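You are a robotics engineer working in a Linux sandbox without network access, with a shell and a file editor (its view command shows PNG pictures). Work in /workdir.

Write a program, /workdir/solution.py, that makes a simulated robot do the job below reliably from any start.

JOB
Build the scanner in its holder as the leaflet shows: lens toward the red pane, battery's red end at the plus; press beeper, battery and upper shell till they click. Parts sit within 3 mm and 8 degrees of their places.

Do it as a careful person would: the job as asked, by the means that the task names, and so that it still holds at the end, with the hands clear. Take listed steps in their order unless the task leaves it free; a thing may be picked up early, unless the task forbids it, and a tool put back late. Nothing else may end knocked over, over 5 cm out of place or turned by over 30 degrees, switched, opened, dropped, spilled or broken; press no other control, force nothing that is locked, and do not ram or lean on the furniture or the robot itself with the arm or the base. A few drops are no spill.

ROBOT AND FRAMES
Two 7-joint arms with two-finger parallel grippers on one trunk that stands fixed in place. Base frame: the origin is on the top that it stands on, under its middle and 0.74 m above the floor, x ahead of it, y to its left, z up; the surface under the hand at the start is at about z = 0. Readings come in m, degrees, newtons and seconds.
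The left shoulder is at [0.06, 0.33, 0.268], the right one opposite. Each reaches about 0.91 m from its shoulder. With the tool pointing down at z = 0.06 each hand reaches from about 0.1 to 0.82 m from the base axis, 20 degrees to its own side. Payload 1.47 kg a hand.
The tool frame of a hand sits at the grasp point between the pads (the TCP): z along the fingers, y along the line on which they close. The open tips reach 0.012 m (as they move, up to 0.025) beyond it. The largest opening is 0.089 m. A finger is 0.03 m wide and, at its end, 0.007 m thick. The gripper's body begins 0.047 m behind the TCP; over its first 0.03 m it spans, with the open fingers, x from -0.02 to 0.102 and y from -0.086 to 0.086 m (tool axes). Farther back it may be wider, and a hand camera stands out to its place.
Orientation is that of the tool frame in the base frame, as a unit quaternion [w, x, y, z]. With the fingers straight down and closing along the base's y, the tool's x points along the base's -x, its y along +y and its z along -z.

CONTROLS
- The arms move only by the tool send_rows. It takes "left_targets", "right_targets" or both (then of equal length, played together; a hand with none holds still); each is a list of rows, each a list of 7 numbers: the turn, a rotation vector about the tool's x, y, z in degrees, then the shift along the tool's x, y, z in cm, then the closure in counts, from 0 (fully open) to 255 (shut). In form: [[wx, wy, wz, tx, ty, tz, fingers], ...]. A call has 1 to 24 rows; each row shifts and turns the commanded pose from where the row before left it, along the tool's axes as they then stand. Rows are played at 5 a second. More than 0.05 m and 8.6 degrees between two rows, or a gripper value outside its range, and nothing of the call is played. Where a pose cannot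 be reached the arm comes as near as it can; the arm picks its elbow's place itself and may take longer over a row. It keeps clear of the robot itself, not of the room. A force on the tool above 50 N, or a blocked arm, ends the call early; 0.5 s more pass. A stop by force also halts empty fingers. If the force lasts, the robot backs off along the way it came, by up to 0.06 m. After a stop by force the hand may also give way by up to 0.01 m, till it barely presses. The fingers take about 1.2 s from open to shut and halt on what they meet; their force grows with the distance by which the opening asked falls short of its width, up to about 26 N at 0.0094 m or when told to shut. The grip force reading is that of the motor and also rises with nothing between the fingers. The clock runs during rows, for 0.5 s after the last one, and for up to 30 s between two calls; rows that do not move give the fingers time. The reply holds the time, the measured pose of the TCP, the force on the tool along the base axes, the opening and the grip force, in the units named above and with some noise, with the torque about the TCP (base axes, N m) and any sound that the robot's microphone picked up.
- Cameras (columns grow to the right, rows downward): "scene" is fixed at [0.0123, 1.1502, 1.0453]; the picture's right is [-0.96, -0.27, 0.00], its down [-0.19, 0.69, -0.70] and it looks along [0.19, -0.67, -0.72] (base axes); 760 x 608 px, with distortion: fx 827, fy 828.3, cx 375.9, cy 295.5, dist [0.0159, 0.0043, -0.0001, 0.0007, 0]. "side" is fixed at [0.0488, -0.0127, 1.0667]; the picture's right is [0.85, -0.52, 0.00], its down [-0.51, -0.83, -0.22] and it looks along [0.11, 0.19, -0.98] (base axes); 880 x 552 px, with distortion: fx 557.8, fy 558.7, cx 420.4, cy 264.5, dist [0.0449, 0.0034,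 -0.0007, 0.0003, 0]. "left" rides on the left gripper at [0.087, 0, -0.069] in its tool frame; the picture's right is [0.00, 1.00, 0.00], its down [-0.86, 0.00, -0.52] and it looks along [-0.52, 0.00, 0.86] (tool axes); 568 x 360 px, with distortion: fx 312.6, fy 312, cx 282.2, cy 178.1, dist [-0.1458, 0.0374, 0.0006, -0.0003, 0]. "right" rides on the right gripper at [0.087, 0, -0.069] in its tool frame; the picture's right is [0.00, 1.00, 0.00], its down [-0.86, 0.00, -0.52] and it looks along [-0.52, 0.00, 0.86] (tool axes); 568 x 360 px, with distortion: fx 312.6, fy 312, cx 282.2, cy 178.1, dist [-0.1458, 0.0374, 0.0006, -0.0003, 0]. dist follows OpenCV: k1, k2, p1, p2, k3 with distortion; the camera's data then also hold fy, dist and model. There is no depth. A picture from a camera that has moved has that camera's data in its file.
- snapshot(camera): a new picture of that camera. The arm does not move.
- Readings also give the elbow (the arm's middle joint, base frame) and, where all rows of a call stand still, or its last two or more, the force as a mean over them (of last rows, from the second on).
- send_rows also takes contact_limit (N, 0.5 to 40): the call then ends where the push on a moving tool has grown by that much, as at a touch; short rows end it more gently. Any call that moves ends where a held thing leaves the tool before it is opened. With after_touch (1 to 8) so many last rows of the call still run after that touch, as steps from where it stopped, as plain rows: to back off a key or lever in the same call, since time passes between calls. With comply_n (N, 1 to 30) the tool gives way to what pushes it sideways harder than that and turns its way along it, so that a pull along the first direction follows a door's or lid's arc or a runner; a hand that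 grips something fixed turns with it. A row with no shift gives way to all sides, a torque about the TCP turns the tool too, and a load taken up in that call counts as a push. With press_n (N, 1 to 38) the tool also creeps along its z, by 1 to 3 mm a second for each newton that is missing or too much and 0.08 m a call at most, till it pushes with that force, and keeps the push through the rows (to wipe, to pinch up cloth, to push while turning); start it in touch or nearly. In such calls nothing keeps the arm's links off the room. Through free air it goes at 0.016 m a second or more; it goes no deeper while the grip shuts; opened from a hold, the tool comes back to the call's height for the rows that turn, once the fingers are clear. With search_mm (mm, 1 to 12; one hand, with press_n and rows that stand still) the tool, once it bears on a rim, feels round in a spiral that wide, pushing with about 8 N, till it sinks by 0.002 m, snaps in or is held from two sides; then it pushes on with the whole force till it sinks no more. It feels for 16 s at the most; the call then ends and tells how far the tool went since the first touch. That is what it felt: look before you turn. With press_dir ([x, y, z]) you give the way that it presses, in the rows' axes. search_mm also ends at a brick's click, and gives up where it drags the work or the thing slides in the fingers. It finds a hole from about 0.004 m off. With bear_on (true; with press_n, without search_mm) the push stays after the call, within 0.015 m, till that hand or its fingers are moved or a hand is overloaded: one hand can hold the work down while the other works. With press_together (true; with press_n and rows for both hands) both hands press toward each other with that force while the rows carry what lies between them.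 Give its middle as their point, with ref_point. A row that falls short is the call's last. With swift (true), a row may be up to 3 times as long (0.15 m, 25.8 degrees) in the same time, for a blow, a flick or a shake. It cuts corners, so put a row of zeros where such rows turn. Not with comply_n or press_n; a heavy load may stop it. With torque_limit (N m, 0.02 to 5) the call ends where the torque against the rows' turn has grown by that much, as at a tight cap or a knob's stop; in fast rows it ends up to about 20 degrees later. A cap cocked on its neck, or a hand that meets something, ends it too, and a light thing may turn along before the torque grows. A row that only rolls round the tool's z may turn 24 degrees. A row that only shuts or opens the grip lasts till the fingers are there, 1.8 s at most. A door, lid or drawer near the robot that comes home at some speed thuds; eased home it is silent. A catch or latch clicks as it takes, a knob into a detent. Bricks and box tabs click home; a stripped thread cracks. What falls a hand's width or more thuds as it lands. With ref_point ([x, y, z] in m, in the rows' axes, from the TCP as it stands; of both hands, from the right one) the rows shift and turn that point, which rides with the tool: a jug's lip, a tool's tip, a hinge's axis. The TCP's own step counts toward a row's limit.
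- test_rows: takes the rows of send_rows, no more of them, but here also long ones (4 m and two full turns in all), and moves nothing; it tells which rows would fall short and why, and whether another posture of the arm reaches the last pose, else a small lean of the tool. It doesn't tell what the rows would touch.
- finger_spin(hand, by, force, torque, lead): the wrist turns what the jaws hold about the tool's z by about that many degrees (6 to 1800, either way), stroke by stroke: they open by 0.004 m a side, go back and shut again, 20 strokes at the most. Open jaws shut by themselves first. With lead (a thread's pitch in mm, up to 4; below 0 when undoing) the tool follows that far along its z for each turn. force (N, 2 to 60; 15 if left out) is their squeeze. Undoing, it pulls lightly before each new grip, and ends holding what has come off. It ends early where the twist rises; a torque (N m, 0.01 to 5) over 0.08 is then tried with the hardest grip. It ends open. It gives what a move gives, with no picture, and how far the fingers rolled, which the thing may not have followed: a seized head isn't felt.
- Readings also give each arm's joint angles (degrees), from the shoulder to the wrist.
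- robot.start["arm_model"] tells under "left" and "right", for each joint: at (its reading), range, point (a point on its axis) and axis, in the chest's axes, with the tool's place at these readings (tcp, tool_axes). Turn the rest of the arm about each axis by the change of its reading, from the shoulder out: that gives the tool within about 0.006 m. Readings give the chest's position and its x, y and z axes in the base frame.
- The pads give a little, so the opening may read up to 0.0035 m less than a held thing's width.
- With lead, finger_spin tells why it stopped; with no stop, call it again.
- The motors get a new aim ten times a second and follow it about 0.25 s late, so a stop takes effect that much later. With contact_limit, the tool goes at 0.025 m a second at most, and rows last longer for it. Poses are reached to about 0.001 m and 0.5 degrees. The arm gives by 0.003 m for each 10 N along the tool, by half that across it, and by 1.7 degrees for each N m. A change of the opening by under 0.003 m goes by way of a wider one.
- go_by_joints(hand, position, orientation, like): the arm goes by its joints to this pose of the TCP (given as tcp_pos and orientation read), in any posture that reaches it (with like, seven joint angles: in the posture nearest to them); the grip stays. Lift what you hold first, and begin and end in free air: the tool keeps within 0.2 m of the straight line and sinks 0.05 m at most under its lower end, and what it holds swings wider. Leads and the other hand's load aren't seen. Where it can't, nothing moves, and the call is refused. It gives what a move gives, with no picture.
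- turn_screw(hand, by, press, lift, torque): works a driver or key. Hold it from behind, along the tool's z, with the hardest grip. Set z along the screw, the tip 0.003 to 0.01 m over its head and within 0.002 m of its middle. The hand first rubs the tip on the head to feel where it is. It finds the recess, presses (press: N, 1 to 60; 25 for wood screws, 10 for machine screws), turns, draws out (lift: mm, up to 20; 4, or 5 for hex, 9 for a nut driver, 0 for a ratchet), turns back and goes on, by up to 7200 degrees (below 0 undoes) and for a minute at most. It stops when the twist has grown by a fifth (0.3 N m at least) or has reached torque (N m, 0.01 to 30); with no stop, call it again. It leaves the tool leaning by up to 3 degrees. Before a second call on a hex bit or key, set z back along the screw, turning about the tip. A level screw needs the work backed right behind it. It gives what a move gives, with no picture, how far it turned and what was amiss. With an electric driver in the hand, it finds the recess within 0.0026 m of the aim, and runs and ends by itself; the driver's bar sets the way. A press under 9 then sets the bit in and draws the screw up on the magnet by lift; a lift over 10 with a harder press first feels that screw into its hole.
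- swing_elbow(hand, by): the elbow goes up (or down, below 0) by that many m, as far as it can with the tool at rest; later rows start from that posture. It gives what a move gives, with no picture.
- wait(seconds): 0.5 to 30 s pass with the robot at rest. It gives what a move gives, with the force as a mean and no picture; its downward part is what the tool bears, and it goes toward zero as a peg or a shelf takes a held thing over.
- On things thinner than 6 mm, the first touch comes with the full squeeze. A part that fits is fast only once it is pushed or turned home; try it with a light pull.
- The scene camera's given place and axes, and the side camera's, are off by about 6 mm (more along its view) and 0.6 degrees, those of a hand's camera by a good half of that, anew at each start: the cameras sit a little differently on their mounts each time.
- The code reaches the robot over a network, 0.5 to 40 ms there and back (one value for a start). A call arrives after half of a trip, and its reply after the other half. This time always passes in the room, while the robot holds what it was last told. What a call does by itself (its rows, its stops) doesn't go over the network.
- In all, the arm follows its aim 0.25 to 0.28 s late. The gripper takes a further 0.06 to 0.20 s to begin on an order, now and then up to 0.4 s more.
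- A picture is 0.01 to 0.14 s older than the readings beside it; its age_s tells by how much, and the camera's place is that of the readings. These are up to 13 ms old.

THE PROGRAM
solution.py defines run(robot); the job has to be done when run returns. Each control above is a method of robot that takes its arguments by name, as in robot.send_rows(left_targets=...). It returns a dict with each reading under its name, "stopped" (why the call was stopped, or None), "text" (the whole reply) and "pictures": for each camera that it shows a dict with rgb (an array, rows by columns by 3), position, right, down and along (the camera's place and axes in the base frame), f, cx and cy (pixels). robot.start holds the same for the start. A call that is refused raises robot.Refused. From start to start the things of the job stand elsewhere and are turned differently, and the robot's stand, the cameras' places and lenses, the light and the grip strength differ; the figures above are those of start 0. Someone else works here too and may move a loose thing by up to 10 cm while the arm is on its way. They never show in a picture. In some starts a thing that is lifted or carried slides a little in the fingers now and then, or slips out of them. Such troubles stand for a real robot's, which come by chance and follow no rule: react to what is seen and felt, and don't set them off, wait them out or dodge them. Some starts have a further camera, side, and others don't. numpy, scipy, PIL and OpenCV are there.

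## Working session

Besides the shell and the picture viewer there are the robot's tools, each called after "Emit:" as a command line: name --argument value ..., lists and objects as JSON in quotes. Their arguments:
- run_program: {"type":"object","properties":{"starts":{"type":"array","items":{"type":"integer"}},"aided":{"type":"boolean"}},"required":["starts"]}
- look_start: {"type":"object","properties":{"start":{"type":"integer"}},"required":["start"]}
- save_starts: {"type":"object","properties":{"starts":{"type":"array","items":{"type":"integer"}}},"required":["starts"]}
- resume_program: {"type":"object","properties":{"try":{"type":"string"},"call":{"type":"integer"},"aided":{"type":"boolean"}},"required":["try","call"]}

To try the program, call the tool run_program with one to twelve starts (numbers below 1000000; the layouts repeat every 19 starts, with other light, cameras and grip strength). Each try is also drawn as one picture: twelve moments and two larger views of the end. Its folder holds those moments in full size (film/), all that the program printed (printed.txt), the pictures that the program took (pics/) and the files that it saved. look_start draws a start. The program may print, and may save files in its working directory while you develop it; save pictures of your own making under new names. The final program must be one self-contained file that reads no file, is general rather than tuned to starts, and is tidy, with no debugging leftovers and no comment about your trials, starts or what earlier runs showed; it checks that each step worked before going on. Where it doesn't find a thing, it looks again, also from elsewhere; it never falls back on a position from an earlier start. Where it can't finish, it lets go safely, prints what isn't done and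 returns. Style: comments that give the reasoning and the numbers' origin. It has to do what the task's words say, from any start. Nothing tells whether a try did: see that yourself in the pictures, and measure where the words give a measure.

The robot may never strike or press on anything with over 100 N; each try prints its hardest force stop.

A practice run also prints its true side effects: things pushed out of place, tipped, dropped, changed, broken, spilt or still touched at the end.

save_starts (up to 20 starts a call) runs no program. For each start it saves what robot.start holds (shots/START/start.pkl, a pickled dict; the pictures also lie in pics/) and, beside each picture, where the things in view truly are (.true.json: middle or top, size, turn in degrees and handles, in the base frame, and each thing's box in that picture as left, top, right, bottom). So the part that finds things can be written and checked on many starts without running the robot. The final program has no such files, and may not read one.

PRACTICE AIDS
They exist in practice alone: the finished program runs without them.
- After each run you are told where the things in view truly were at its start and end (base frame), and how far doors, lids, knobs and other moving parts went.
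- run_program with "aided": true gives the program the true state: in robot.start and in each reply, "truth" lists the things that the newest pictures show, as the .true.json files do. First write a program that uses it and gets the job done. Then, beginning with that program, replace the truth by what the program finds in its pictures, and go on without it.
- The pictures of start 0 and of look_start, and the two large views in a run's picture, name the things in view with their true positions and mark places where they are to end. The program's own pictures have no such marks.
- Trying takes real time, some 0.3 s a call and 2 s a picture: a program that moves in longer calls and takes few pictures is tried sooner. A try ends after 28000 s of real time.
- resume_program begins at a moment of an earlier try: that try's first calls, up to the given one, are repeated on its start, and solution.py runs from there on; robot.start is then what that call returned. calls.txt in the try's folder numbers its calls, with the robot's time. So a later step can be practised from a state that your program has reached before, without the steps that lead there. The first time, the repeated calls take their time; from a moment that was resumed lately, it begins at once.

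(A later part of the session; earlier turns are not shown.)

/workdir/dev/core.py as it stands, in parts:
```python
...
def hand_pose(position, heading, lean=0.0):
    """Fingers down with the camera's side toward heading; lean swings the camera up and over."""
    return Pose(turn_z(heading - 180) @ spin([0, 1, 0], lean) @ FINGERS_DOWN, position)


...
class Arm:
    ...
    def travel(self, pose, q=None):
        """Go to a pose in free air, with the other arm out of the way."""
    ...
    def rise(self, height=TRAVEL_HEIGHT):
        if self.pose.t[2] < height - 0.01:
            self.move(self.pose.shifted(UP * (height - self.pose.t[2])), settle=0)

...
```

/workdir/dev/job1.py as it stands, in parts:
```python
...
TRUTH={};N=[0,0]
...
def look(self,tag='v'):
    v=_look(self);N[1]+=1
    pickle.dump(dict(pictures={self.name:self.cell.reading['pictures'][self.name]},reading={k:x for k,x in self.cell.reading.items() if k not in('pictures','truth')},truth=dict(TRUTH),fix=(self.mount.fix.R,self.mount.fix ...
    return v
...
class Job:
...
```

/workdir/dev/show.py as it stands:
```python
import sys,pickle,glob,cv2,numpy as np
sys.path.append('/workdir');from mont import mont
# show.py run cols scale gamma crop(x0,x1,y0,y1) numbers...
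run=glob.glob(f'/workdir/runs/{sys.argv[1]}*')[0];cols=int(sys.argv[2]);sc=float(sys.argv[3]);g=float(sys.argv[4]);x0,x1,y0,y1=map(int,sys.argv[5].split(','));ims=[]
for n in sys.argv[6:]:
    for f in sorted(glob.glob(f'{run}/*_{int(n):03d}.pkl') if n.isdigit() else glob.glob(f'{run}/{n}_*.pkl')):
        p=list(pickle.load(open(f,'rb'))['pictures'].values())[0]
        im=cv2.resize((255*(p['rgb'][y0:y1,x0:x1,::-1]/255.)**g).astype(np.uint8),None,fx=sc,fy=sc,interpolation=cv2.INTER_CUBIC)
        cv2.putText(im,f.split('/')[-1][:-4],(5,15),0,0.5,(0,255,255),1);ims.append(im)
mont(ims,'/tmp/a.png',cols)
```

Emit:
resume_program --try "011_start6" --call 267 --aided true

```text
start 6: the program ran to its end; ended at 484 s after 98 calls; force stops 0; side effects: none; picture: runs/018_start6/film.png
truly, at the start (base frame, m): lower scanner shell middle [0.362, 0.441, 0.011], turned 68.0 degrees; red scanner pane middle [0.253, 0.071, 0.02], turned -93.0 degrees; green lamp lens middle [0.298, 0.069, 0.02], turned -93.0 degrees; charging contact plate middle [0.343, 0.067, 0.02], turned -93.0 degrees; scan engine middle [0.113, 0.032, 0.011], turned 154.0 degrees; green circuit board middle [0.491, 0.029, 0.009], turned 53.0 degrees; white trigger switch middle [0.213, -0.164, 0.011], turned 76.0 degrees; orange trigger middle [0.37, -0.076, 0.011], turned -34.0 degrees; black beeper middle [0.316, -0.069, 0.008], turned -102.0 degrees; blue battery middle [0.295, 0.015, 0.017], turned -93.0 degrees; upper scanner shell middle [0.097, 0.592, 0.009], turned -95.0 degrees; small parts rack middle [0.297, 0.044, 0.008], turned -93.0 degrees; leaflet middle [0.61, 0.295, 0.133], turned -92.0 degrees
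truly, at the end (base frame, m): lower scanner shell middle [0.306, 0.25, 0.023], turned -90.0 degrees; charging contact plate middle [0.224, 0.229, 0.029], turned -90.0 degrees; orange trigger middle [0.319, 0.25, 0.028], turned -91.0 degrees; blue battery middle [0.269, 0.23, 0.029], turned -90.0 degrees; upper scanner shell middle [0.306, 0.25, 0.038], turned -90.0 degrees; small parts rack middle [0.296, 0.046, 0.008], turned -92.0 degrees; leaflet middle [0.61, 0.295, 0.133], turned -92.0 degrees
23 0.7 ] [-1.6, -0.5, 1.7]
press 20 -62 4 True [ 0.17 -0.08  1.4 ] [0.8, -0.7, 1.7]
press 20 -62 15 True [ 0.37 -0.18  1.1 ] [-0.2, -0.1, 1.0]
press 20 -62 30 True [ 0.57 -0.48  1.  ] [0.3, -0.4, 0.3]
   call 363 send_rows stopped in row 2 (left hand): the held thing left the tool; the commanded pose is now the measured one []
{'lower scanner shell': {'name': 'lower scanner shell', 'centre': [0.306, 0.25, 0.023], 'size': [0.104, 0.175, 0.022], 'yaw': -90.0, 'tilt': 0, 'foot_top_z': [0.012, 0.034]}, 'red scanner pane': {'name': 'red scanner pane', 'centre': [0.371, 0.293, 0.029], 'size': [0.03, 0.004, 0.023], 'yaw': -15.0, 'tilt': 0, 'foot_top_z': [0.017, 0.04]}, 'green lamp lens': {'name': 'green lamp lens', 'centre': [0.374, 0.232, 0.029], 'size': [0.014, 0.004, 0.023], 'yaw': -105.0, 'tilt': 0, 'foot_top_z': [0.017, 0.04]}, 'charging contact plate': {'name': 'charging contact plate', 'centre': [0.224, 0.229, 0.029], 'size': [0.024, 0.004, 0.023], 'yaw': -90.0, 'tilt': 0, 'foot_top_z': [0.017, 0.04]}, 'scan engine': {'name': 'scan engine', 'centre': [0.366, 0.275, 0.028], 'size': [0.021, 0.022, 0.022], 'yaw': -105.0, 'tilt': 0, 'foot_top_z': [0.017, 0.039]}, 'green circuit board': {'name': 'green circuit board', 'centre': [0.355, 0.234, 0.03], 'size': [0.051, 0.025, 0.017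], 'yaw': -105.0, 'tilt': 0, 'foot_top_z': [0.021, 0.038]}, 'white trigger switch': {'name': 'white trigger switch', 'centre': [0.319, 0.23, 0.028], 'size': [0.009, 0.014, 0.021], 'yaw': -90.0, 'tilt': 0, 'foot_top_z': [0.017, 0.038]}, 'orange trigger': {'name': 'orange trigger', 'centre': [0.319, 0.25, 0.028], 'size': [0.017, 0.022, 0.022], 'yaw': -91.0, 'tilt': 0, 'foot_top_z': [0.017, 0.039]}, 'black beeper': {'name': 'black beeper', 'centre': [0.351, 0.226, 0.03], 'size': [0.011, 0.011, 0.016], 'yaw': 166.0, 'tilt': 0, 'foot_top_z': [0.023, 0.038]}, 'blue battery': {'name': 'blue battery', 'centre': [0.269, 0.23, 0.029], 'size': [0.018, 0.065, 0.018], 'yaw': -90.0, 'tilt': 20, 'foot_top_z': [0.017, 0.041]}, 'upper scanner shell': {'name': 'upper scanner shell', 'centre': [0.306, 0.25, 0.038], 'size': [0.104, 0.175, 0.017], 'yaw': -90.0, 'tilt': 0, 'foot_top_z': [0.029, 0.046]}, 'small parts rack': {'name': 'small parts rack', 'centre': [0.296, 0.046, 0.008], 'size': [0.11, 0.14, 0.016], 'yaw': -92.0, 'tilt': 0, 'foot_top_z': [0.0, 0.016]}, 'leaflet': {'name': 'leaflet', 'centre': [0.61, 0.295, 0.133], 'size': [0.42, 0.193, 0.265], 'yaw': -92.0, 'tilt': 0, 'foot_top_z': [0.0, 0.265]}}
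```

```bash
cd /workdir; cut -c1-230 runs/018_start6/printed.txt | tail -n +15
```

```text
TRUE {'name': 'charging contact plate', 'centre': [0.223, 0.23, 0.029], 'size': [0.024, 0.004, 0.023], 'yaw': -91.0, 'tilt': 0, 'foot_top_z': [0.017, 0.04]} want [223.96 229.61  17.16] yaw -89.5 tilt 0.0
left 1.6 [-92.39 -40.08   9.48 168.58   7.8   51.38 -95.  ] [ 25.94 -36.08  -3.41 166.64  -2.64  49.43  25.  ]
second [ 96.86 592.19  -0.15] yaw -94.8 tilt 0.0 0.69
TRIAL 0 (0, 0) 387.8
   0 [0. 0.] [ 0.95  0.88 11.35] yaw 0.0 tilt 0.4 [11.35] [ 0.95  0.88 11.35]
   call 312 send_rows  ['heard: snap']
   1 [-0.2  0. ] [-1.01  0.44  5.11] yaw 0.0 tilt 0.6 [5.11 1.03] [-0.11 -0.4   1.03]
[('lower scanne', [0.306, 0.252, 0.037], 0), ('red scanner ', [0.37, 0.295, 0.043], 0), ('green lamp l', [0.374, 0.234, 0.043], 0), ('charging con', [0.223, 0.232, 0.043], 0), ('orange trigg', [0.318, 0.252, 0.043], 1)]
TRIAL 1 (1.0, 0.3) 400.2
   0 [1.  0.2] [ 0.51 -0.24  0.87] yaw 0.0 tilt 0.2 [0.87] [ 0.51 -0.24  0.87]
[('lower scanne', [0.306, 0.249, 0.041], 0), ('red scanner ', [0.371, 0.292, 0.046], 0), ('green lamp l', [0.374, 0.231, 0.047], 0), ('charging con', [0.223, 0.229, 0.047], 0), ('orange trigg', [0.319, 0.249, 0.046], 1)]
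TRIAL 2 (-1.5, -2.0) 408.4
   0 [-1.6 -2. ] [-0.53 -1.14  6.13] yaw 0.0 tilt 0.1 [6.13 0.93] [-0.39 -0.66  0.93]
[('lower scanne', [0.305, 0.252, 0.038], 0), ('red scanner ', [0.37, 0.294, 0.044], 0), ('green lamp l', [0.373, 0.233, 0.044], 0), ('charging con', [0.222, 0.232, 0.044], 0), ('orange trigg', [0.317, 0.251, 0.044], 0)]
TRIAL 3 (0, -0.5) 415.7
   0 [ 0.  -0.6] [ 0.57 -0.74  1.53] yaw 0.1 tilt 0.2 [1.53 1.19] [ 0.61 -0.38  1.19]
[('lower scanne', [0.305, 0.25, 0.04], 1), ('red scanner ', [0.37, 0.293, 0.046], 1), ('green lamp l', [0.373, 0.232, 0.046], 1), ('charging con', [0.223, 0.23, 0.046], 1), ('orange trigg', [0.318, 0.25, 0.046], 1)]
TRIAL 4 (-0.3, -1) 423.3
   0 [-0.4 -1. ] [ 0.27 -0.68  1.05] yaw -0.4 tilt 0.4 [1.05] [ 0.27 -0.68  1.05]
press 10 True [ 0.15 -0.88  0.93] yaw -0.3 tilt 0.3 [-0.9, -0.3, 1.6] 0.0359
press 20 True [ 0.33 -0.18  0.91] yaw -0.4 tilt 0.3 [-0.4, 0.3, 0.8] 0.0359
press 30 False [ 0.19  0.72 -0.83] yaw -0.2 tilt 0.5 [-9.9, 2.2, 27.7] 0.0359
{'name': 'upper scanner shell', 'centre': [0.306, 0.25, 0.038], 'size': [0.104, 0.175, 0.017], 'yaw': -90.0, 'tilt': 0, 'foot_top_z': [0.029, 0.046]}
{'name': 'upper scanner shell', 'centre': [0.306, 0.25, 0.038], 'size': [0.104, 0.175, 0.017], 'yaw': -90.0, 'tilt': 0, 'foot_top_z': [0.029, 0.046]}
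press 18 15 4 True [ 0.08 -0.12  1.1 ] [-0.3, 0.4, 0.8]
press 18 15 15 True [ 0.58 -0.62  1.1 ] [-1.0, -0.5, 1.4]
press 18 15 30 True [ 0.58 -0.82  0.8 ] [-0.6, 1.5, 4.5]
press -25 60 4 True [0.2  0.75 1.  ] [-1.0, 0.1, 0.6]
press -25 60 15 True [-0.1   0.15  0.9 ] [-1.0, 1.4, 1.9]
press -25 60 30 True [0.2  0.65 0.5 ] [-3.6, 0.2, 6.2]
   call 351 send_rows stopped in row 2 (left hand): the held thing left the tool; the commanded pose is now the measured one []
press 28 48 4 True [0.56 0.03 1.1 ] [0.2, -0.3, 1.0]
press 28 48 15 True [ 0.56 -0.07  0.8 ] [-0.9, 1.3, 2.9]
press 28 48 30 True [0.46 0.23 0.7 ] [-1.6, -0.5, 1.7]
press 20 -62 4 True [ 0.17 -0.08  1.4 ] [0.8, -0.7, 1.7]
press 20 -62 15 True [ 0.37 -0.18  1.1 ] [-0.2, -0.1, 1.0]
press 20 -62 30 True [ 0.57 -0.48  1.  ] [0.3, -0.4, 0.3]
   call 363 send_rows stopped in row 2 (left hand): the held thing left the tool; the commanded pose is now the measured one []
{'lower scanner shell': {'name': 'lower scanner shell', 'centre': [0.306, 0.25, 0.023], 'size': [0.104, 0.175, 0.022], 'yaw': -90.0, 'tilt': 0, 'foot_top_z': [0.012, 0.034]}, 'red scanner pane': {'name': 'red scanner pane', 'centr
```

```bash
cd /workdir/dev; cat > x6.py <<'E'

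def run(robot):
    for t in robot.start['truth']: TRUTH[t['name']]=t
    self=Job(robot)
    for arm in self.arms: arm.rise(0.32);arm.rest=arm.q
    for arm in self.arms:
        s=arm.side
        arm.travel(hand_pose((0.34,s*0.45,0.31),0));arm.look('survey');arm.rest=arm.q
    for arm in self.arms:
        s=arm.side
        for pose in (hand_pose((0.46,s*0.22,0.36),0,35),hand_pose((0.33,s*0.08,0.31),0)):
            arm.travel(pose);arm.look('survey')
E
cat core.py job1.py x6.py > ../solution.py
```

```text
(no output)
```

Emit:
run_program --starts '[19,20,21,22,23,24,25,26,27,28,29,30]' --aided true

```text
start 19: the program ran to its end; ended at 16 s after 13 calls; force stops 0; side effects: none; picture: runs/019_start19/film.png
truly, at the start (base frame, m): lower scanner shell middle [0.179, 0.474, 0.011], turned -6.0 degrees; red scanner pane middle [0.254, 0.106, 0.02], turned -85.0 degrees; green lamp lens middle [0.299, 0.11, 0.02], turned -85.0 degrees; charging contact plate middle [0.344, 0.114, 0.02], turned -85.0 degrees; scan engine middle [0.403, -0.186, 0.011], turned -64.0 degrees; green circuit board middle [0.33, -0.046, 0.009], turned 67.0 degrees; white trigger switch middle [0.188, -0.071, 0.011], turned -83.0 degrees; orange trigger middle [0.409, -0.081, 0.011], turned 68.0 degrees; black beeper middle [0.513, -0.032, 0.008], turned -32.0 degrees; blue battery middle [0.304, 0.057, 0.017], turned -85.0 degrees; upper scanner shell middle [0.437, 0.561, 0.009], turned -122.0 degrees; leaflet middle [0.559, 0.218, 0.133], turned -85.0 degrees; small parts rack middle [0.301, 0.085, 0.008], turned -85.0 degrees
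truly, at the end (base frame, m): lower scanner shell middle [0.179, 0.474, 0.011], turned -6.0 degrees; red scanner pane middle [0.254, 0.106, 0.02], turned -85.0 degrees; green lamp lens middle [0.299, 0.11, 0.02], turned -85.0 degrees; charging contact plate middle [0.344, 0.114, 0.02], turned -85.0 degrees; scan engine middle [0.403, -0.186, 0.011], turned -64.0 degrees; green circuit board middle [0.33, -0.046, 0.009], turned 67.0 degrees; white trigger switch middle [0.188, -0.071, 0.011], turned -83.0 degrees; orange trigger middle [0.409, -0.081, 0.011], turned 68.0 degrees; black beeper middle [0.513, -0.032, 0.008], turned -32.0 degrees; blue battery middle [0.304, 0.057, 0.017], turned -85.0 degrees; upper scanner shell middle [0.437, 0.561, 0.009], turned -122.0 degrees; small parts rack middle [0.301, 0.085, 0.008], turned -85.0 degrees; leaflet middle [0.559, 0.218, 0.133], turned -85.0 degrees

start 20: the program ran to its end; ended at 15 s after 13 calls; force stops 0; side effects: none; picture: runs/019_start20/film.png
truly, at the start (base frame, m): lower scanner shell middle [0.195, 0.182, 0.011], turned -99.0 degrees; red scanner pane middle [0.228, -0.128, 0.02], turned -106.0 degrees; green lamp lens middle [0.272, -0.14, 0.02], turned -106.0 degrees; charging contact plate middle [0.315, -0.153, 0.02], turned -106.0 degrees; scan engine middle [0.153, -0.252, 0.011], turned 157.0 degrees; green circuit board middle [0.327, -0.055, 0.009], turned 161.0 degrees; white trigger switch middle [0.335, -0.279, 0.011], turned 9.0 degrees; orange trigger middle [0.226, -0.285, 0.011], turned -145.0 degrees; black beeper middle [0.175, 0.047, 0.008], turned 37.0 degrees; blue battery middle [0.257, -0.192, 0.017], turned -106.0 degrees; upper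 scanner shell middle [0.292, 0.48, 0.009], turned -151.0 degrees; leaflet middle [0.563, 0.023, 0.133], turned -77.0 degrees; small parts rack middle [0.265, -0.164, 0.008], turned -106.0 degrees
truly, at the end (base frame, m): lower scanner shell middle [0.195, 0.182, 0.011], turned -99.0 degrees; red scanner pane middle [0.228, -0.128, 0.02], turned -106.0 degrees; green lamp lens middle [0.272, -0.14, 0.02], turned -106.0 degrees; charging contact plate middle [0.315, -0.153, 0.02], turned -106.0 degrees; scan engine middle [0.153, -0.252, 0.011], turned 157.0 degrees; green circuit board middle [0.327, -0.055, 0.009], turned 161.0 degrees; white trigger switch middle [0.335, -0.279, 0.011], turned 9.0 degrees; orange trigger middle [0.226, -0.285, 0.011], turned -145.0 degrees; black beeper middle [0.175, 0.047, 0.008], turned 37.0 degrees; blue battery middle [0.257, -0.192, 0.017], turned -106.0 degrees; upper scanner shell middle [0.292, 0.48, 0.009], turned -151.0 degrees; small parts rack middle [0.265, -0.164, 0.008], turned -106.0 degrees; leaflet middle [0.563, 0.023, 0.133], turned -77.0 degrees

start 21: the program ran to its end; ended at 16 s after 14 calls; force stops 0; side effects: none; picture: runs/019_start21/film.png
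truly, at the start (base frame, m): lower scanner shell middle [0.266, 0.286, 0.011], turned -97.0 degrees; red scanner pane middle [0.138, -0.136, 0.02], turned -88.0 degrees; green lamp lens middle [0.183, -0.134, 0.02], turned -88.0 degrees; charging contact plate middle [0.228, -0.133, 0.02], turned -88.0 degrees; scan engine middle [0.18, -0.263, 0.011], turned 40.0 degrees; green circuit board middle [0.461, -0.241, 0.009], turned 52.0 degrees; white trigger switch middle [0.257, -0.054, 0.011], turned 60.0 degrees; orange trigger middle [0.36, 0.19, 0.011], turned -60.0 degrees; black beeper middle [0.343, -0.239, 0.008], turned -168.0 degrees; blue battery middle [0.185, -0.188, 0.017], turned -88.0 degrees; upper scanner shell middle [0.302, 0.493, 0.009], turned -109.0 degrees; leaflet middle [0.538, 0.093, 0.133], turned -93.0 degrees; small parts rack middle [0.184, -0.159, 0.008], turned -88.0 degrees
truly, at the end (base frame, m): lower scanner shell middle [0.266, 0.286, 0.011], turned -97.0 degrees; red scanner pane middle [0.138, -0.136, 0.02], turned -88.0 degrees; green lamp lens middle [0.183, -0.134, 0.02], turned -88.0 degrees; charging contact plate middle [0.228, -0.133, 0.02], turned -88.0 degrees; scan engine middle [0.18, -0.263, 0.011], turned 40.0 degrees; green circuit board middle [0.461, -0.241, 0.009], turned 52.0 degrees; white trigger switch middle [0.257, -0.054, 0.011], turned 60.0 degrees; orange trigger middle [0.36, 0.19, 0.011], turned -60.0 degrees; black beeper middle [0.343, -0.239, 0.008], turned -168.0 degrees; blue battery middle [0.185, -0.188, 0.017], turned -88.0 degrees; upper scanner shell middle [0.302, 0.493, 0.009], turned -109.0 degrees; small parts rack middle [0.184, -0.159, 0.008], turned -88.0 degrees; leaflet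 middle [0.538, 0.093, 0.133], turned -93.0 degrees

start 22: the program ran to its end; ended at 17 s after 15 calls; force stops 0; side effects: none; picture: runs/019_start22/film.png
truly, at the start (base frame, m): lower scanner shell middle [0.393, 0.109, 0.011], turned 86.0 degrees; red scanner pane middle [0.301, -0.217, 0.02], turned -74.0 degrees; green lamp lens middle [0.344, -0.205, 0.02], turned -74.0 degrees; charging contact plate middle [0.387, -0.193, 0.02], turned -74.0 degrees; scan engine middle [0.485, -0.127, 0.011], turned 106.0 degrees; green circuit board middle [0.21, -0.426, 0.009], turned 28.0 degrees; white trigger switch middle [0.197, -0.252, 0.011], turned -33.0 degrees; orange trigger middle [0.182, -0.171, 0.011], turned 176.0 degrees; black beeper middle [0.213, -0.305, 0.008], turned 95.0 degrees; blue battery middle [0.358, -0.256, 0.017], turned -74.0 degrees; upper scanner shell middle [0.211, 0.312, 0.009], turned 7.0 degrees; small parts rack middle [0.351, -0.229, 0.008], turned -74.0 degrees; leaflet middle [0.615, -0.026, 0.133], turned -91.0 degrees
truly, at the end (base frame, m): lower scanner shell middle [0.393, 0.109, 0.011], turned 86.0 degrees; red scanner pane middle [0.301, -0.217, 0.02], turned -74.0 degrees; green lamp lens middle [0.344, -0.205, 0.02], turned -74.0 degrees; charging contact plate middle [0.387, -0.193, 0.02], turned -74.0 degrees; scan engine middle [0.485, -0.127, 0.011], turned 106.0 degrees; green circuit board middle [0.21, -0.426, 0.009], turned 28.0 degrees; white trigger switch middle [0.197, -0.252, 0.011], turned -33.0 degrees; orange trigger middle [0.182, -0.171, 0.011], turned 176.0 degrees; black beeper middle [0.213, -0.305, 0.008], turned 95.0 degrees; blue battery middle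 [0.358, -0.256, 0.017], turned -74.0 degrees; upper scanner shell middle [0.211, 0.312, 0.009], turned 7.0 degrees; small parts rack middle [0.351, -0.229, 0.008], turned -74.0 degrees; leaflet middle [0.615, -0.026, 0.133], turned -91.0 degrees

start 23: the program ran to its end; ended at 17 s after 15 calls; force stops 0; side effects: none; picture: runs/019_start23/film.png
truly, at the start (base frame, m): lower scanner shell middle [0.396, 0.206, 0.011], turned 43.0 degrees; red scanner pane middle [0.268, -0.074, 0.02], turned -94.0 degrees; green lamp lens middle [0.313, -0.077, 0.02], turned -94.0 degrees; charging contact plate middle [0.358, -0.08, 0.02], turned -94.0 degrees; scan engine middle [0.141, -0.017, 0.011], turned 156.0 degrees; green circuit board middle [0.289, -0.271, 0.009], turned 171.0 degrees; white trigger switch middle [0.31, -0.319, 0.011], turned -104.0 degrees; orange trigger middle [0.458, -0.25, 0.011], turned -93.0 degrees; black beeper middle [0.161, -0.201, 0.008], turned -22.0 degrees; blue battery middle [0.309, -0.131, 0.017], turned -94.0 degrees; upper scanner shell middle [0.462, 0.436, 0.009], turned -145.0 degrees; leaflet middle [0.604, 0.07, 0.133], turned -90.0 degrees; small parts rack middle [0.311, -0.102, 0.008], turned -94.0 degrees
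truly, at the end (base frame, m): lower scanner shell middle [0.396, 0.206, 0.011], turned 43.0 degrees; red scanner pane middle [0.268, -0.074, 0.02], turned -94.0 degrees; green lamp lens middle [0.313, -0.077, 0.02], turned -94.0 degrees; charging contact plate middle [0.358, -0.08, 0.02], turned -94.0 degrees; scan engine middle [0.141, -0.017, 0.011], turned 156.0 degrees; green circuit board middle [0.289, -0.271, 0.009], turned 171.0 degrees; white trigger switch middle [0.31, -0.319, 0.011], turned -104.0 degrees; orange trigger middle [0.458, -0.25, 0.011], turned -93.0 degrees; black beeper middle [0.161, -0.201, 0.008], turned -22.0 degrees; blue battery middle [0.309, -0.131, 0.017], turned -94.0 degrees; upper scanner shell middle [0.462, 0.436, 0.009], turned -145.0 degrees; small parts rack middle [0.311, -0.102, 0.008], turned -94.0 degrees; leaflet middle [0.604, 0.07, 0.133], turned -90.0 degrees

start 24: the program ran to its end; ended at 17 s after 15 calls; force stops 0; side effects: none; picture: runs/019_start24/film.png
truly, at the start (base frame, m): lower scanner shell middle [0.205, 0.199, 0.011], turned 103.0 degrees; red scanner pane middle [0.099, -0.126, 0.02], turned -76.0 degrees; green lamp lens middle [0.143, -0.115, 0.02], turned -76.0 degrees; charging contact plate middle [0.187, -0.104, 0.02], turned -76.0 degrees; scan engine middle [0.31, -0.295, 0.011], turned 101.0 degrees; green circuit board middle [0.159, -0.289, 0.009], turned -174.0 degrees; white trigger switch middle [0.441, -0.24, 0.011], turned -131.0 degrees; orange trigger middle [0.222, -0.377, 0.011], turned -15.0 degrees; black beeper middle [0.289, -0.261, 0.008], turned -3.0 degrees; blue battery middle [0.156, -0.167, 0.017], turned -76.0 degrees; upper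 scanner shell middle [0.313, 0.383, 0.009], turned -70.0 degrees; leaflet middle [0.552, -0.002, 0.133], turned -87.0 degrees; small parts rack middle [0.149, -0.139, 0.008], turned -76.0 degrees
truly, at the end (base frame, m): lower scanner shell middle [0.205, 0.199, 0.011], turned 103.0 degrees; red scanner pane middle [0.099, -0.126, 0.02], turned -76.0 degrees; green lamp lens middle [0.143, -0.115, 0.02], turned -76.0 degrees; charging contact plate middle [0.187, -0.104, 0.02], turned -76.0 degrees; scan engine middle [0.31, -0.295, 0.011], turned 101.0 degrees; green circuit board middle [0.159, -0.289, 0.009], turned -174.0 degrees; white trigger switch middle [0.441, -0.24, 0.011], turned -131.0 degrees; orange trigger middle [0.222, -0.377, 0.011], turned -15.0 degrees; black beeper middle [0.289, -0.261, 0.008], turned -3.0 degrees; blue battery middle [0.156, -0.167, 0.017], turned -76.0 degrees; upper scanner shell middle [0.313, 0.383, 0.009], turned -70.0 degrees; leaflet middle [0.552, -0.002, 0.133], turned -87.0 degrees; small parts rack middle [0.149, -0.139, 0.008], turned -76.0 degrees

start 25: the program ran to its end; ended at 16 s after 13 calls; force stops 0; side effects: none; picture: runs/019_start25/film.png
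truly, at the start (base frame, m): lower scanner shell middle [0.361, 0.441, 0.011], turned 68.0 degrees; red scanner pane middle [0.253, 0.071, 0.02], turned -93.0 degrees; green lamp lens middle [0.298, 0.069, 0.02], turned -93.0 degrees; charging contact plate middle [0.343, 0.067, 0.02], turned -93.0 degrees; scan engine middle [0.113, 0.032, 0.011], turned 154.0 degrees; green circuit board middle [0.491, 0.029, 0.009], turned 53.0 degrees; white trigger switch middle [0.213, -0.164, 0.011], turned 76.0 degrees; orange trigger middle [0.37, -0.076, 0.011], turned -34.0 degrees; black beeper middle [0.316, -0.069, 0.008], turned -102.0 degrees; blue battery middle [0.295, 0.015, 0.017], turned -93.0 degrees; upper scanner shell middle [0.097, 0.592, 0.009], turned -95.0 degrees; small parts rack middle [0.297, 0.044, 0.008], turned -93.0 degrees; leaflet middle [0.61, 0.295, 0.133], turned -92.0 degrees
truly, at the end (base frame, m): lower scanner shell middle [0.361, 0.441, 0.011], turned 68.0 degrees; red scanner pane middle [0.253, 0.071, 0.02], turned -93.0 degrees; green lamp lens middle [0.298, 0.069, 0.02], turned -93.0 degrees; charging contact plate middle [0.343, 0.067, 0.02], turned -93.0 degrees; scan engine middle [0.113, 0.032, 0.011], turned 154.0 degrees; green circuit board middle [0.491, 0.029, 0.009], turned 53.0 degrees; white trigger switch middle [0.213, -0.164, 0.011], turned 76.0 degrees; orange trigger middle [0.37, -0.076, 0.011], turned -34.0 degrees; black beeper middle [0.316, -0.069, 0.008], turned -102.0 degrees; blue battery middle [0.295, 0.015, 0.017], turned -93.0 degrees; upper scanner shell middle [0.097, 0.592, 0.009], turned -95.0 degrees; small parts rack middle [0.297, 0.044, 0.008], turned -93.0 degrees; leaflet middle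 [0.61, 0.295, 0.133], turned -92.0 degrees

start 26: the program ran to its end; ended at 17 s after 15 calls; force stops 0; side effects: none; picture: runs/019_start26/film.png
truly, at the start (base frame, m): lower scanner shell middle [0.37, 0.196, 0.011], turned 36.0 degrees; red scanner pane middle [0.258, -0.164, 0.02], turned -75.0 degrees; green lamp lens middle [0.301, -0.152, 0.02], turned -75.0 degrees; charging contact plate middle [0.345, -0.14, 0.02], turned -75.0 degrees; scan engine middle [0.274, -0.281, 0.011], turned 49.0 degrees; green circuit board middle [0.059, -0.144, 0.009], turned -162.0 degrees; white trigger switch middle [0.446, -0.105, 0.011], turned -159.0 degrees; orange trigger middle [0.169, 0.08, 0.011], turned 126.0 degrees; black beeper middle [0.164, -0.309, 0.008], turned -80.0 degrees; blue battery middle [0.315, -0.204, 0.017], turned -75.0 degrees; upper scanner shell middle [0.364, 0.485, 0.009], turned -1.0 degrees; leaflet middle [0.588, -0.028, 0.133], turned -88.0 degrees; small parts rack middle [0.308, -0.176, 0.008], turned -75.0 degrees
truly, at the end (base frame, m): lower scanner shell middle [0.37, 0.196, 0.011], turned 36.0 degrees; red scanner pane middle [0.258, -0.164, 0.02], turned -75.0 degrees; green lamp lens middle [0.301, -0.152, 0.02], turned -75.0 degrees; charging contact plate middle [0.345, -0.14, 0.02], turned -75.0 degrees; scan engine middle [0.274, -0.281, 0.011], turned 49.0 degrees; green circuit board middle [0.059, -0.144, 0.009], turned -162.0 degrees; white trigger switch middle [0.446, -0.105, 0.011], turned -159.0 degrees; orange trigger middle [0.169, 0.08, 0.011], turned 126.0 degrees; black beeper middle [0.164, -0.309, 0.008], turned -80.0 degrees; blue battery middle [0.315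, -0.204, 0.017], turned -75.0 degrees; upper scanner shell middle [0.364, 0.485, 0.009], turned -1.0 degrees; small parts rack middle [0.308, -0.176, 0.008], turned -75.0 degrees; leaflet middle [0.588, -0.028, 0.133], turned -88.0 degrees

start 27: the program ran to its end; ended at 15 s after 13 calls; force stops 0; side effects: none; picture: runs/019_start27/film.png
truly, at the start (base frame, m): lower scanner shell middle [0.336, 0.22, 0.011], turned 96.0 degrees; red scanner pane middle [0.307, -0.155, 0.02], turned -89.0 degrees; green lamp lens middle [0.352, -0.155, 0.02], turned -89.0 degrees; charging contact plate middle [0.397, -0.154, 0.02], turned -89.0 degrees; scan engine middle [0.385, -0.071, 0.011], turned 154.0 degrees; green circuit board middle [0.132, -0.035, 0.009], turned -167.0 degrees; white trigger switch middle [0.555, -0.321, 0.011], turned -167.0 degrees; orange trigger middle [0.472, -0.048, 0.011], turned -118.0 degrees; black beeper middle [0.109, -0.229, 0.008], turned -112.0 degrees; blue battery middle [0.353, -0.208, 0.017], turned -89.0 degrees; upper scanner shell middle [0.321, 0.413, 0.009], turned 147.0 degrees; small parts rack middle [0.353, -0.18, 0.008], turned -89.0 degrees; leaflet middle [0.604, 0.07, 0.133], turned -90.0 degrees
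truly, at the end (base frame, m): lower scanner shell middle [0.336, 0.22, 0.011], turned 96.0 degrees; red scanner pane middle [0.307, -0.155, 0.02], turned -89.0 degrees; green lamp lens middle [0.352, -0.155, 0.02], turned -89.0 degrees; charging contact plate middle [0.397, -0.154, 0.02], turned -89.0 degrees; scan engine middle [0.385, -0.071, 0.011], turned 154.0 degrees; green circuit board middle [0.132, -0.035, 0.009], turned -167.0 degrees; white trigger switch middle [0.555, -0.321, 0.011], turned -167.0 degrees; orange trigger middle [0.472, -0.048, 0.011], turned -118.0 degrees; black beeper middle [0.109, -0.229, 0.008], turned -112.0 degrees; blue battery middle [0.353, -0.208, 0.017], turned -89.0 degrees; upper scanner shell middle [0.321, 0.413, 0.009], turned 147.0 degrees; small parts rack middle [0.353, -0.18, 0.008], turned -89.0 degrees; leaflet middle [0.604, 0.07, 0.133], turned -90.0 degrees

start 28: the program ran to its end; ended at 15 s after 13 calls; force stops 0; side effects: none; picture: runs/019_start28/film.png
truly, at the start (base frame, m): lower scanner shell middle [0.285, 0.113, 0.011], turned -59.0 degrees; red scanner pane middle [0.211, -0.255, 0.02], turned -107.0 degrees; green lamp lens middle [0.254, -0.269, 0.02], turned -107.0 degrees; charging contact plate middle [0.297, -0.282, 0.02], turned -107.0 degrees; scan engine middle [0.379, -0.315, 0.011], turned 115.0 degrees; green circuit board middle [0.373, -0.388, 0.009], turned -172.0 degrees; white trigger switch middle [0.446, -0.262, 0.011], turned 61.0 degrees; orange trigger middle [0.318, -0.172, 0.011], turned -134.0 degrees; black beeper middle [0.141, -0.175, 0.008], turned -88.0 degrees; blue battery middle [0.238, -0.32, 0.017], turned -107.0 degrees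; upper scanner shell middle [0.392, 0.315, 0.009], turned 119.0 degrees; leaflet middle [0.58, -0.008, 0.133], turned -89.0 degrees; small parts rack middle [0.247, -0.292, 0.008], turned -107.0 degrees
truly, at the end (base frame, m): lower scanner shell middle [0.285, 0.113, 0.011], turned -59.0 degrees; red scanner pane middle [0.211, -0.255, 0.02], turned -107.0 degrees; green lamp lens middle [0.254, -0.269, 0.02], turned -107.0 degrees; charging contact plate middle [0.297, -0.282, 0.02], turned -107.0 degrees; scan engine middle [0.379, -0.315, 0.011], turned 115.0 degrees; green circuit board middle [0.373, -0.388, 0.009], turned -172.0 degrees; white trigger switch middle [0.446, -0.262, 0.011], turned 61.0 degrees; orange trigger middle [0.318, -0.172, 0.011], turned -134.0 degrees; black beeper middle [0.141, -0.175, 0.008], turned -88.0 degrees; blue battery middle [0.238, -0.32, 0.017], turned -107.0 degrees; upper scanner shell middle [0.392, 0.315, 0.009], turned 119.0 degrees; leaflet middle [0.58, -0.008, 0.133], turned -89.0 degrees; small parts rack middle [0.247, -0.292, 0.008], turned -107.0 degrees

start 29: the program ran to its end; ended at 16 s after 14 calls; force stops 0; side effects: none; picture: runs/019_start29/film.png
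truly, at the start (base frame, m): lower scanner shell middle [0.251, 0.294, 0.011], turned -95.0 degrees; red scanner pane middle [0.234, -0.173, 0.02], turned -73.0 degrees; green lamp lens middle [0.277, -0.16, 0.02], turned -73.0 degrees; charging contact plate middle [0.32, -0.147, 0.02], turned -73.0 degrees; scan engine middle [0.348, -0.069, 0.011], turned -176.0 degrees; green circuit board middle [0.054, -0.249, 0.009], turned 17.0 degrees; white trigger switch middle [0.403, -0.142, 0.011], turned 96.0 degrees; orange trigger middle [0.233, -0.064, 0.011], turned 44.0 degrees; black beeper middle [0.339, -0.331, 0.008], turned -127.0 degrees; blue battery middle [0.293, -0.211, 0.017], turned -73.0 degrees; upper scanner shell middle [0.283, 0.485, 0.009], turned -111.0 degrees; leaflet middle [0.535, 0.089, 0.133], turned -90.0 degrees; small parts rack middle [0.284, -0.184, 0.008], turned -73.0 degrees
truly, at the end (base frame, m): lower scanner shell middle [0.251, 0.294, 0.011], turned -95.0 degrees; red scanner pane middle [0.234, -0.173, 0.02], turned -73.0 degrees; green lamp lens middle [0.277, -0.16, 0.02], turned -73.0 degrees; charging contact plate middle [0.32, -0.147, 0.02], turned -73.0 degrees; scan engine middle [0.348, -0.069, 0.011], turned -176.0 degrees; green circuit board middle [0.054, -0.249, 0.009], turned 17.0 degrees; white trigger switch middle [0.403, -0.142, 0.011], turned 96.0 degrees; orange trigger middle [0.233, -0.064, 0.011], turned 44.0 degrees; black beeper middle [0.339, -0.331, 0.008], turned -127.0 degrees; blue battery middle [0.293, -0.211, 0.017], turned -73.0 degrees; upper scanner shell middle [0.283, 0.485, 0.009], turned -111.0 degrees; small parts rack middle [0.284, -0.184, 0.008], turned -73.0 degrees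; leaflet middle [0.535, 0.089, 0.133], turned -90.0 degrees

start 30: the program ran to its end; ended at 16 s after 14 calls; force stops 0; side effects: none; picture: runs/019_start30/film.png
truly, at the start (base frame, m): lower scanner shell middle [0.181, 0.174, 0.011], turned -168.0 degrees; red scanner pane middle [0.184, -0.145, 0.02], turned -87.0 degrees; green lamp lens middle [0.229, -0.143, 0.02], turned -87.0 degrees; charging contact plate middle [0.274, -0.141, 0.02], turned -87.0 degrees; scan engine middle [0.084, -0.003, 0.011], turned -144.0 degrees; green circuit board middle [0.27, -0.294, 0.009], turned 98.0 degrees; white trigger switch middle [0.231, -0.373, 0.011], turned -38.0 degrees; orange trigger middle [0.055, -0.117, 0.011], turned 52.0 degrees; black beeper middle [0.088, -0.042, 0.008], turned 164.0 degrees; blue battery middle [0.232, -0.197, 0.017], turned -87.0 degrees; upper scanner shell middle [0.309, 0.417, 0.009], turned -76.0 degrees; leaflet middle [0.511, -0.056, 0.133], turned -100.0 degrees; small parts rack middle [0.23, -0.168, 0.008], turned -87.0 degrees
truly, at the end (base frame, m): lower scanner shell middle [0.181, 0.174, 0.011], turned -168.0 degrees; red scanner pane middle [0.184, -0.145, 0.02], turned -87.0 degrees; green lamp lens middle [0.229, -0.143, 0.02], turned -87.0 degrees; charging contact plate middle [0.274, -0.141, 0.02], turned -87.0 degrees; scan engine middle [0.084, -0.003, 0.011], turned -144.0 degrees; green circuit board middle [0.27, -0.294, 0.009], turned 98.0 degrees; white trigger switch middle [0.231, -0.373, 0.011], turned -38.0 degrees; orange trigger middle [0.055, -0.117, 0.011], turned 52.0 degrees; black beeper middle [0.088, -0.042, 0.008], turned 164.0 degrees; blue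 battery middle [0.232, -0.197, 0.017], turned -87.0 degrees; upper scanner shell middle [0.309, 0.417, 0.009], turned -76.0 degrees; leaflet middle [0.511, -0.056, 0.133], turned -100.0 degrees; small parts rack middle [0.23, -0.168, 0.008], turned -87.0 degrees
```

```bash
cd /workdir/dev; python3 show.py 019_start29 3 1 1 0,568,0,360 survey; cp /tmp/a.png /tmp/b.png; python3 show.py 019_start25 3 1 1 0,568,0,360 survey
```

```text
(no output)
```

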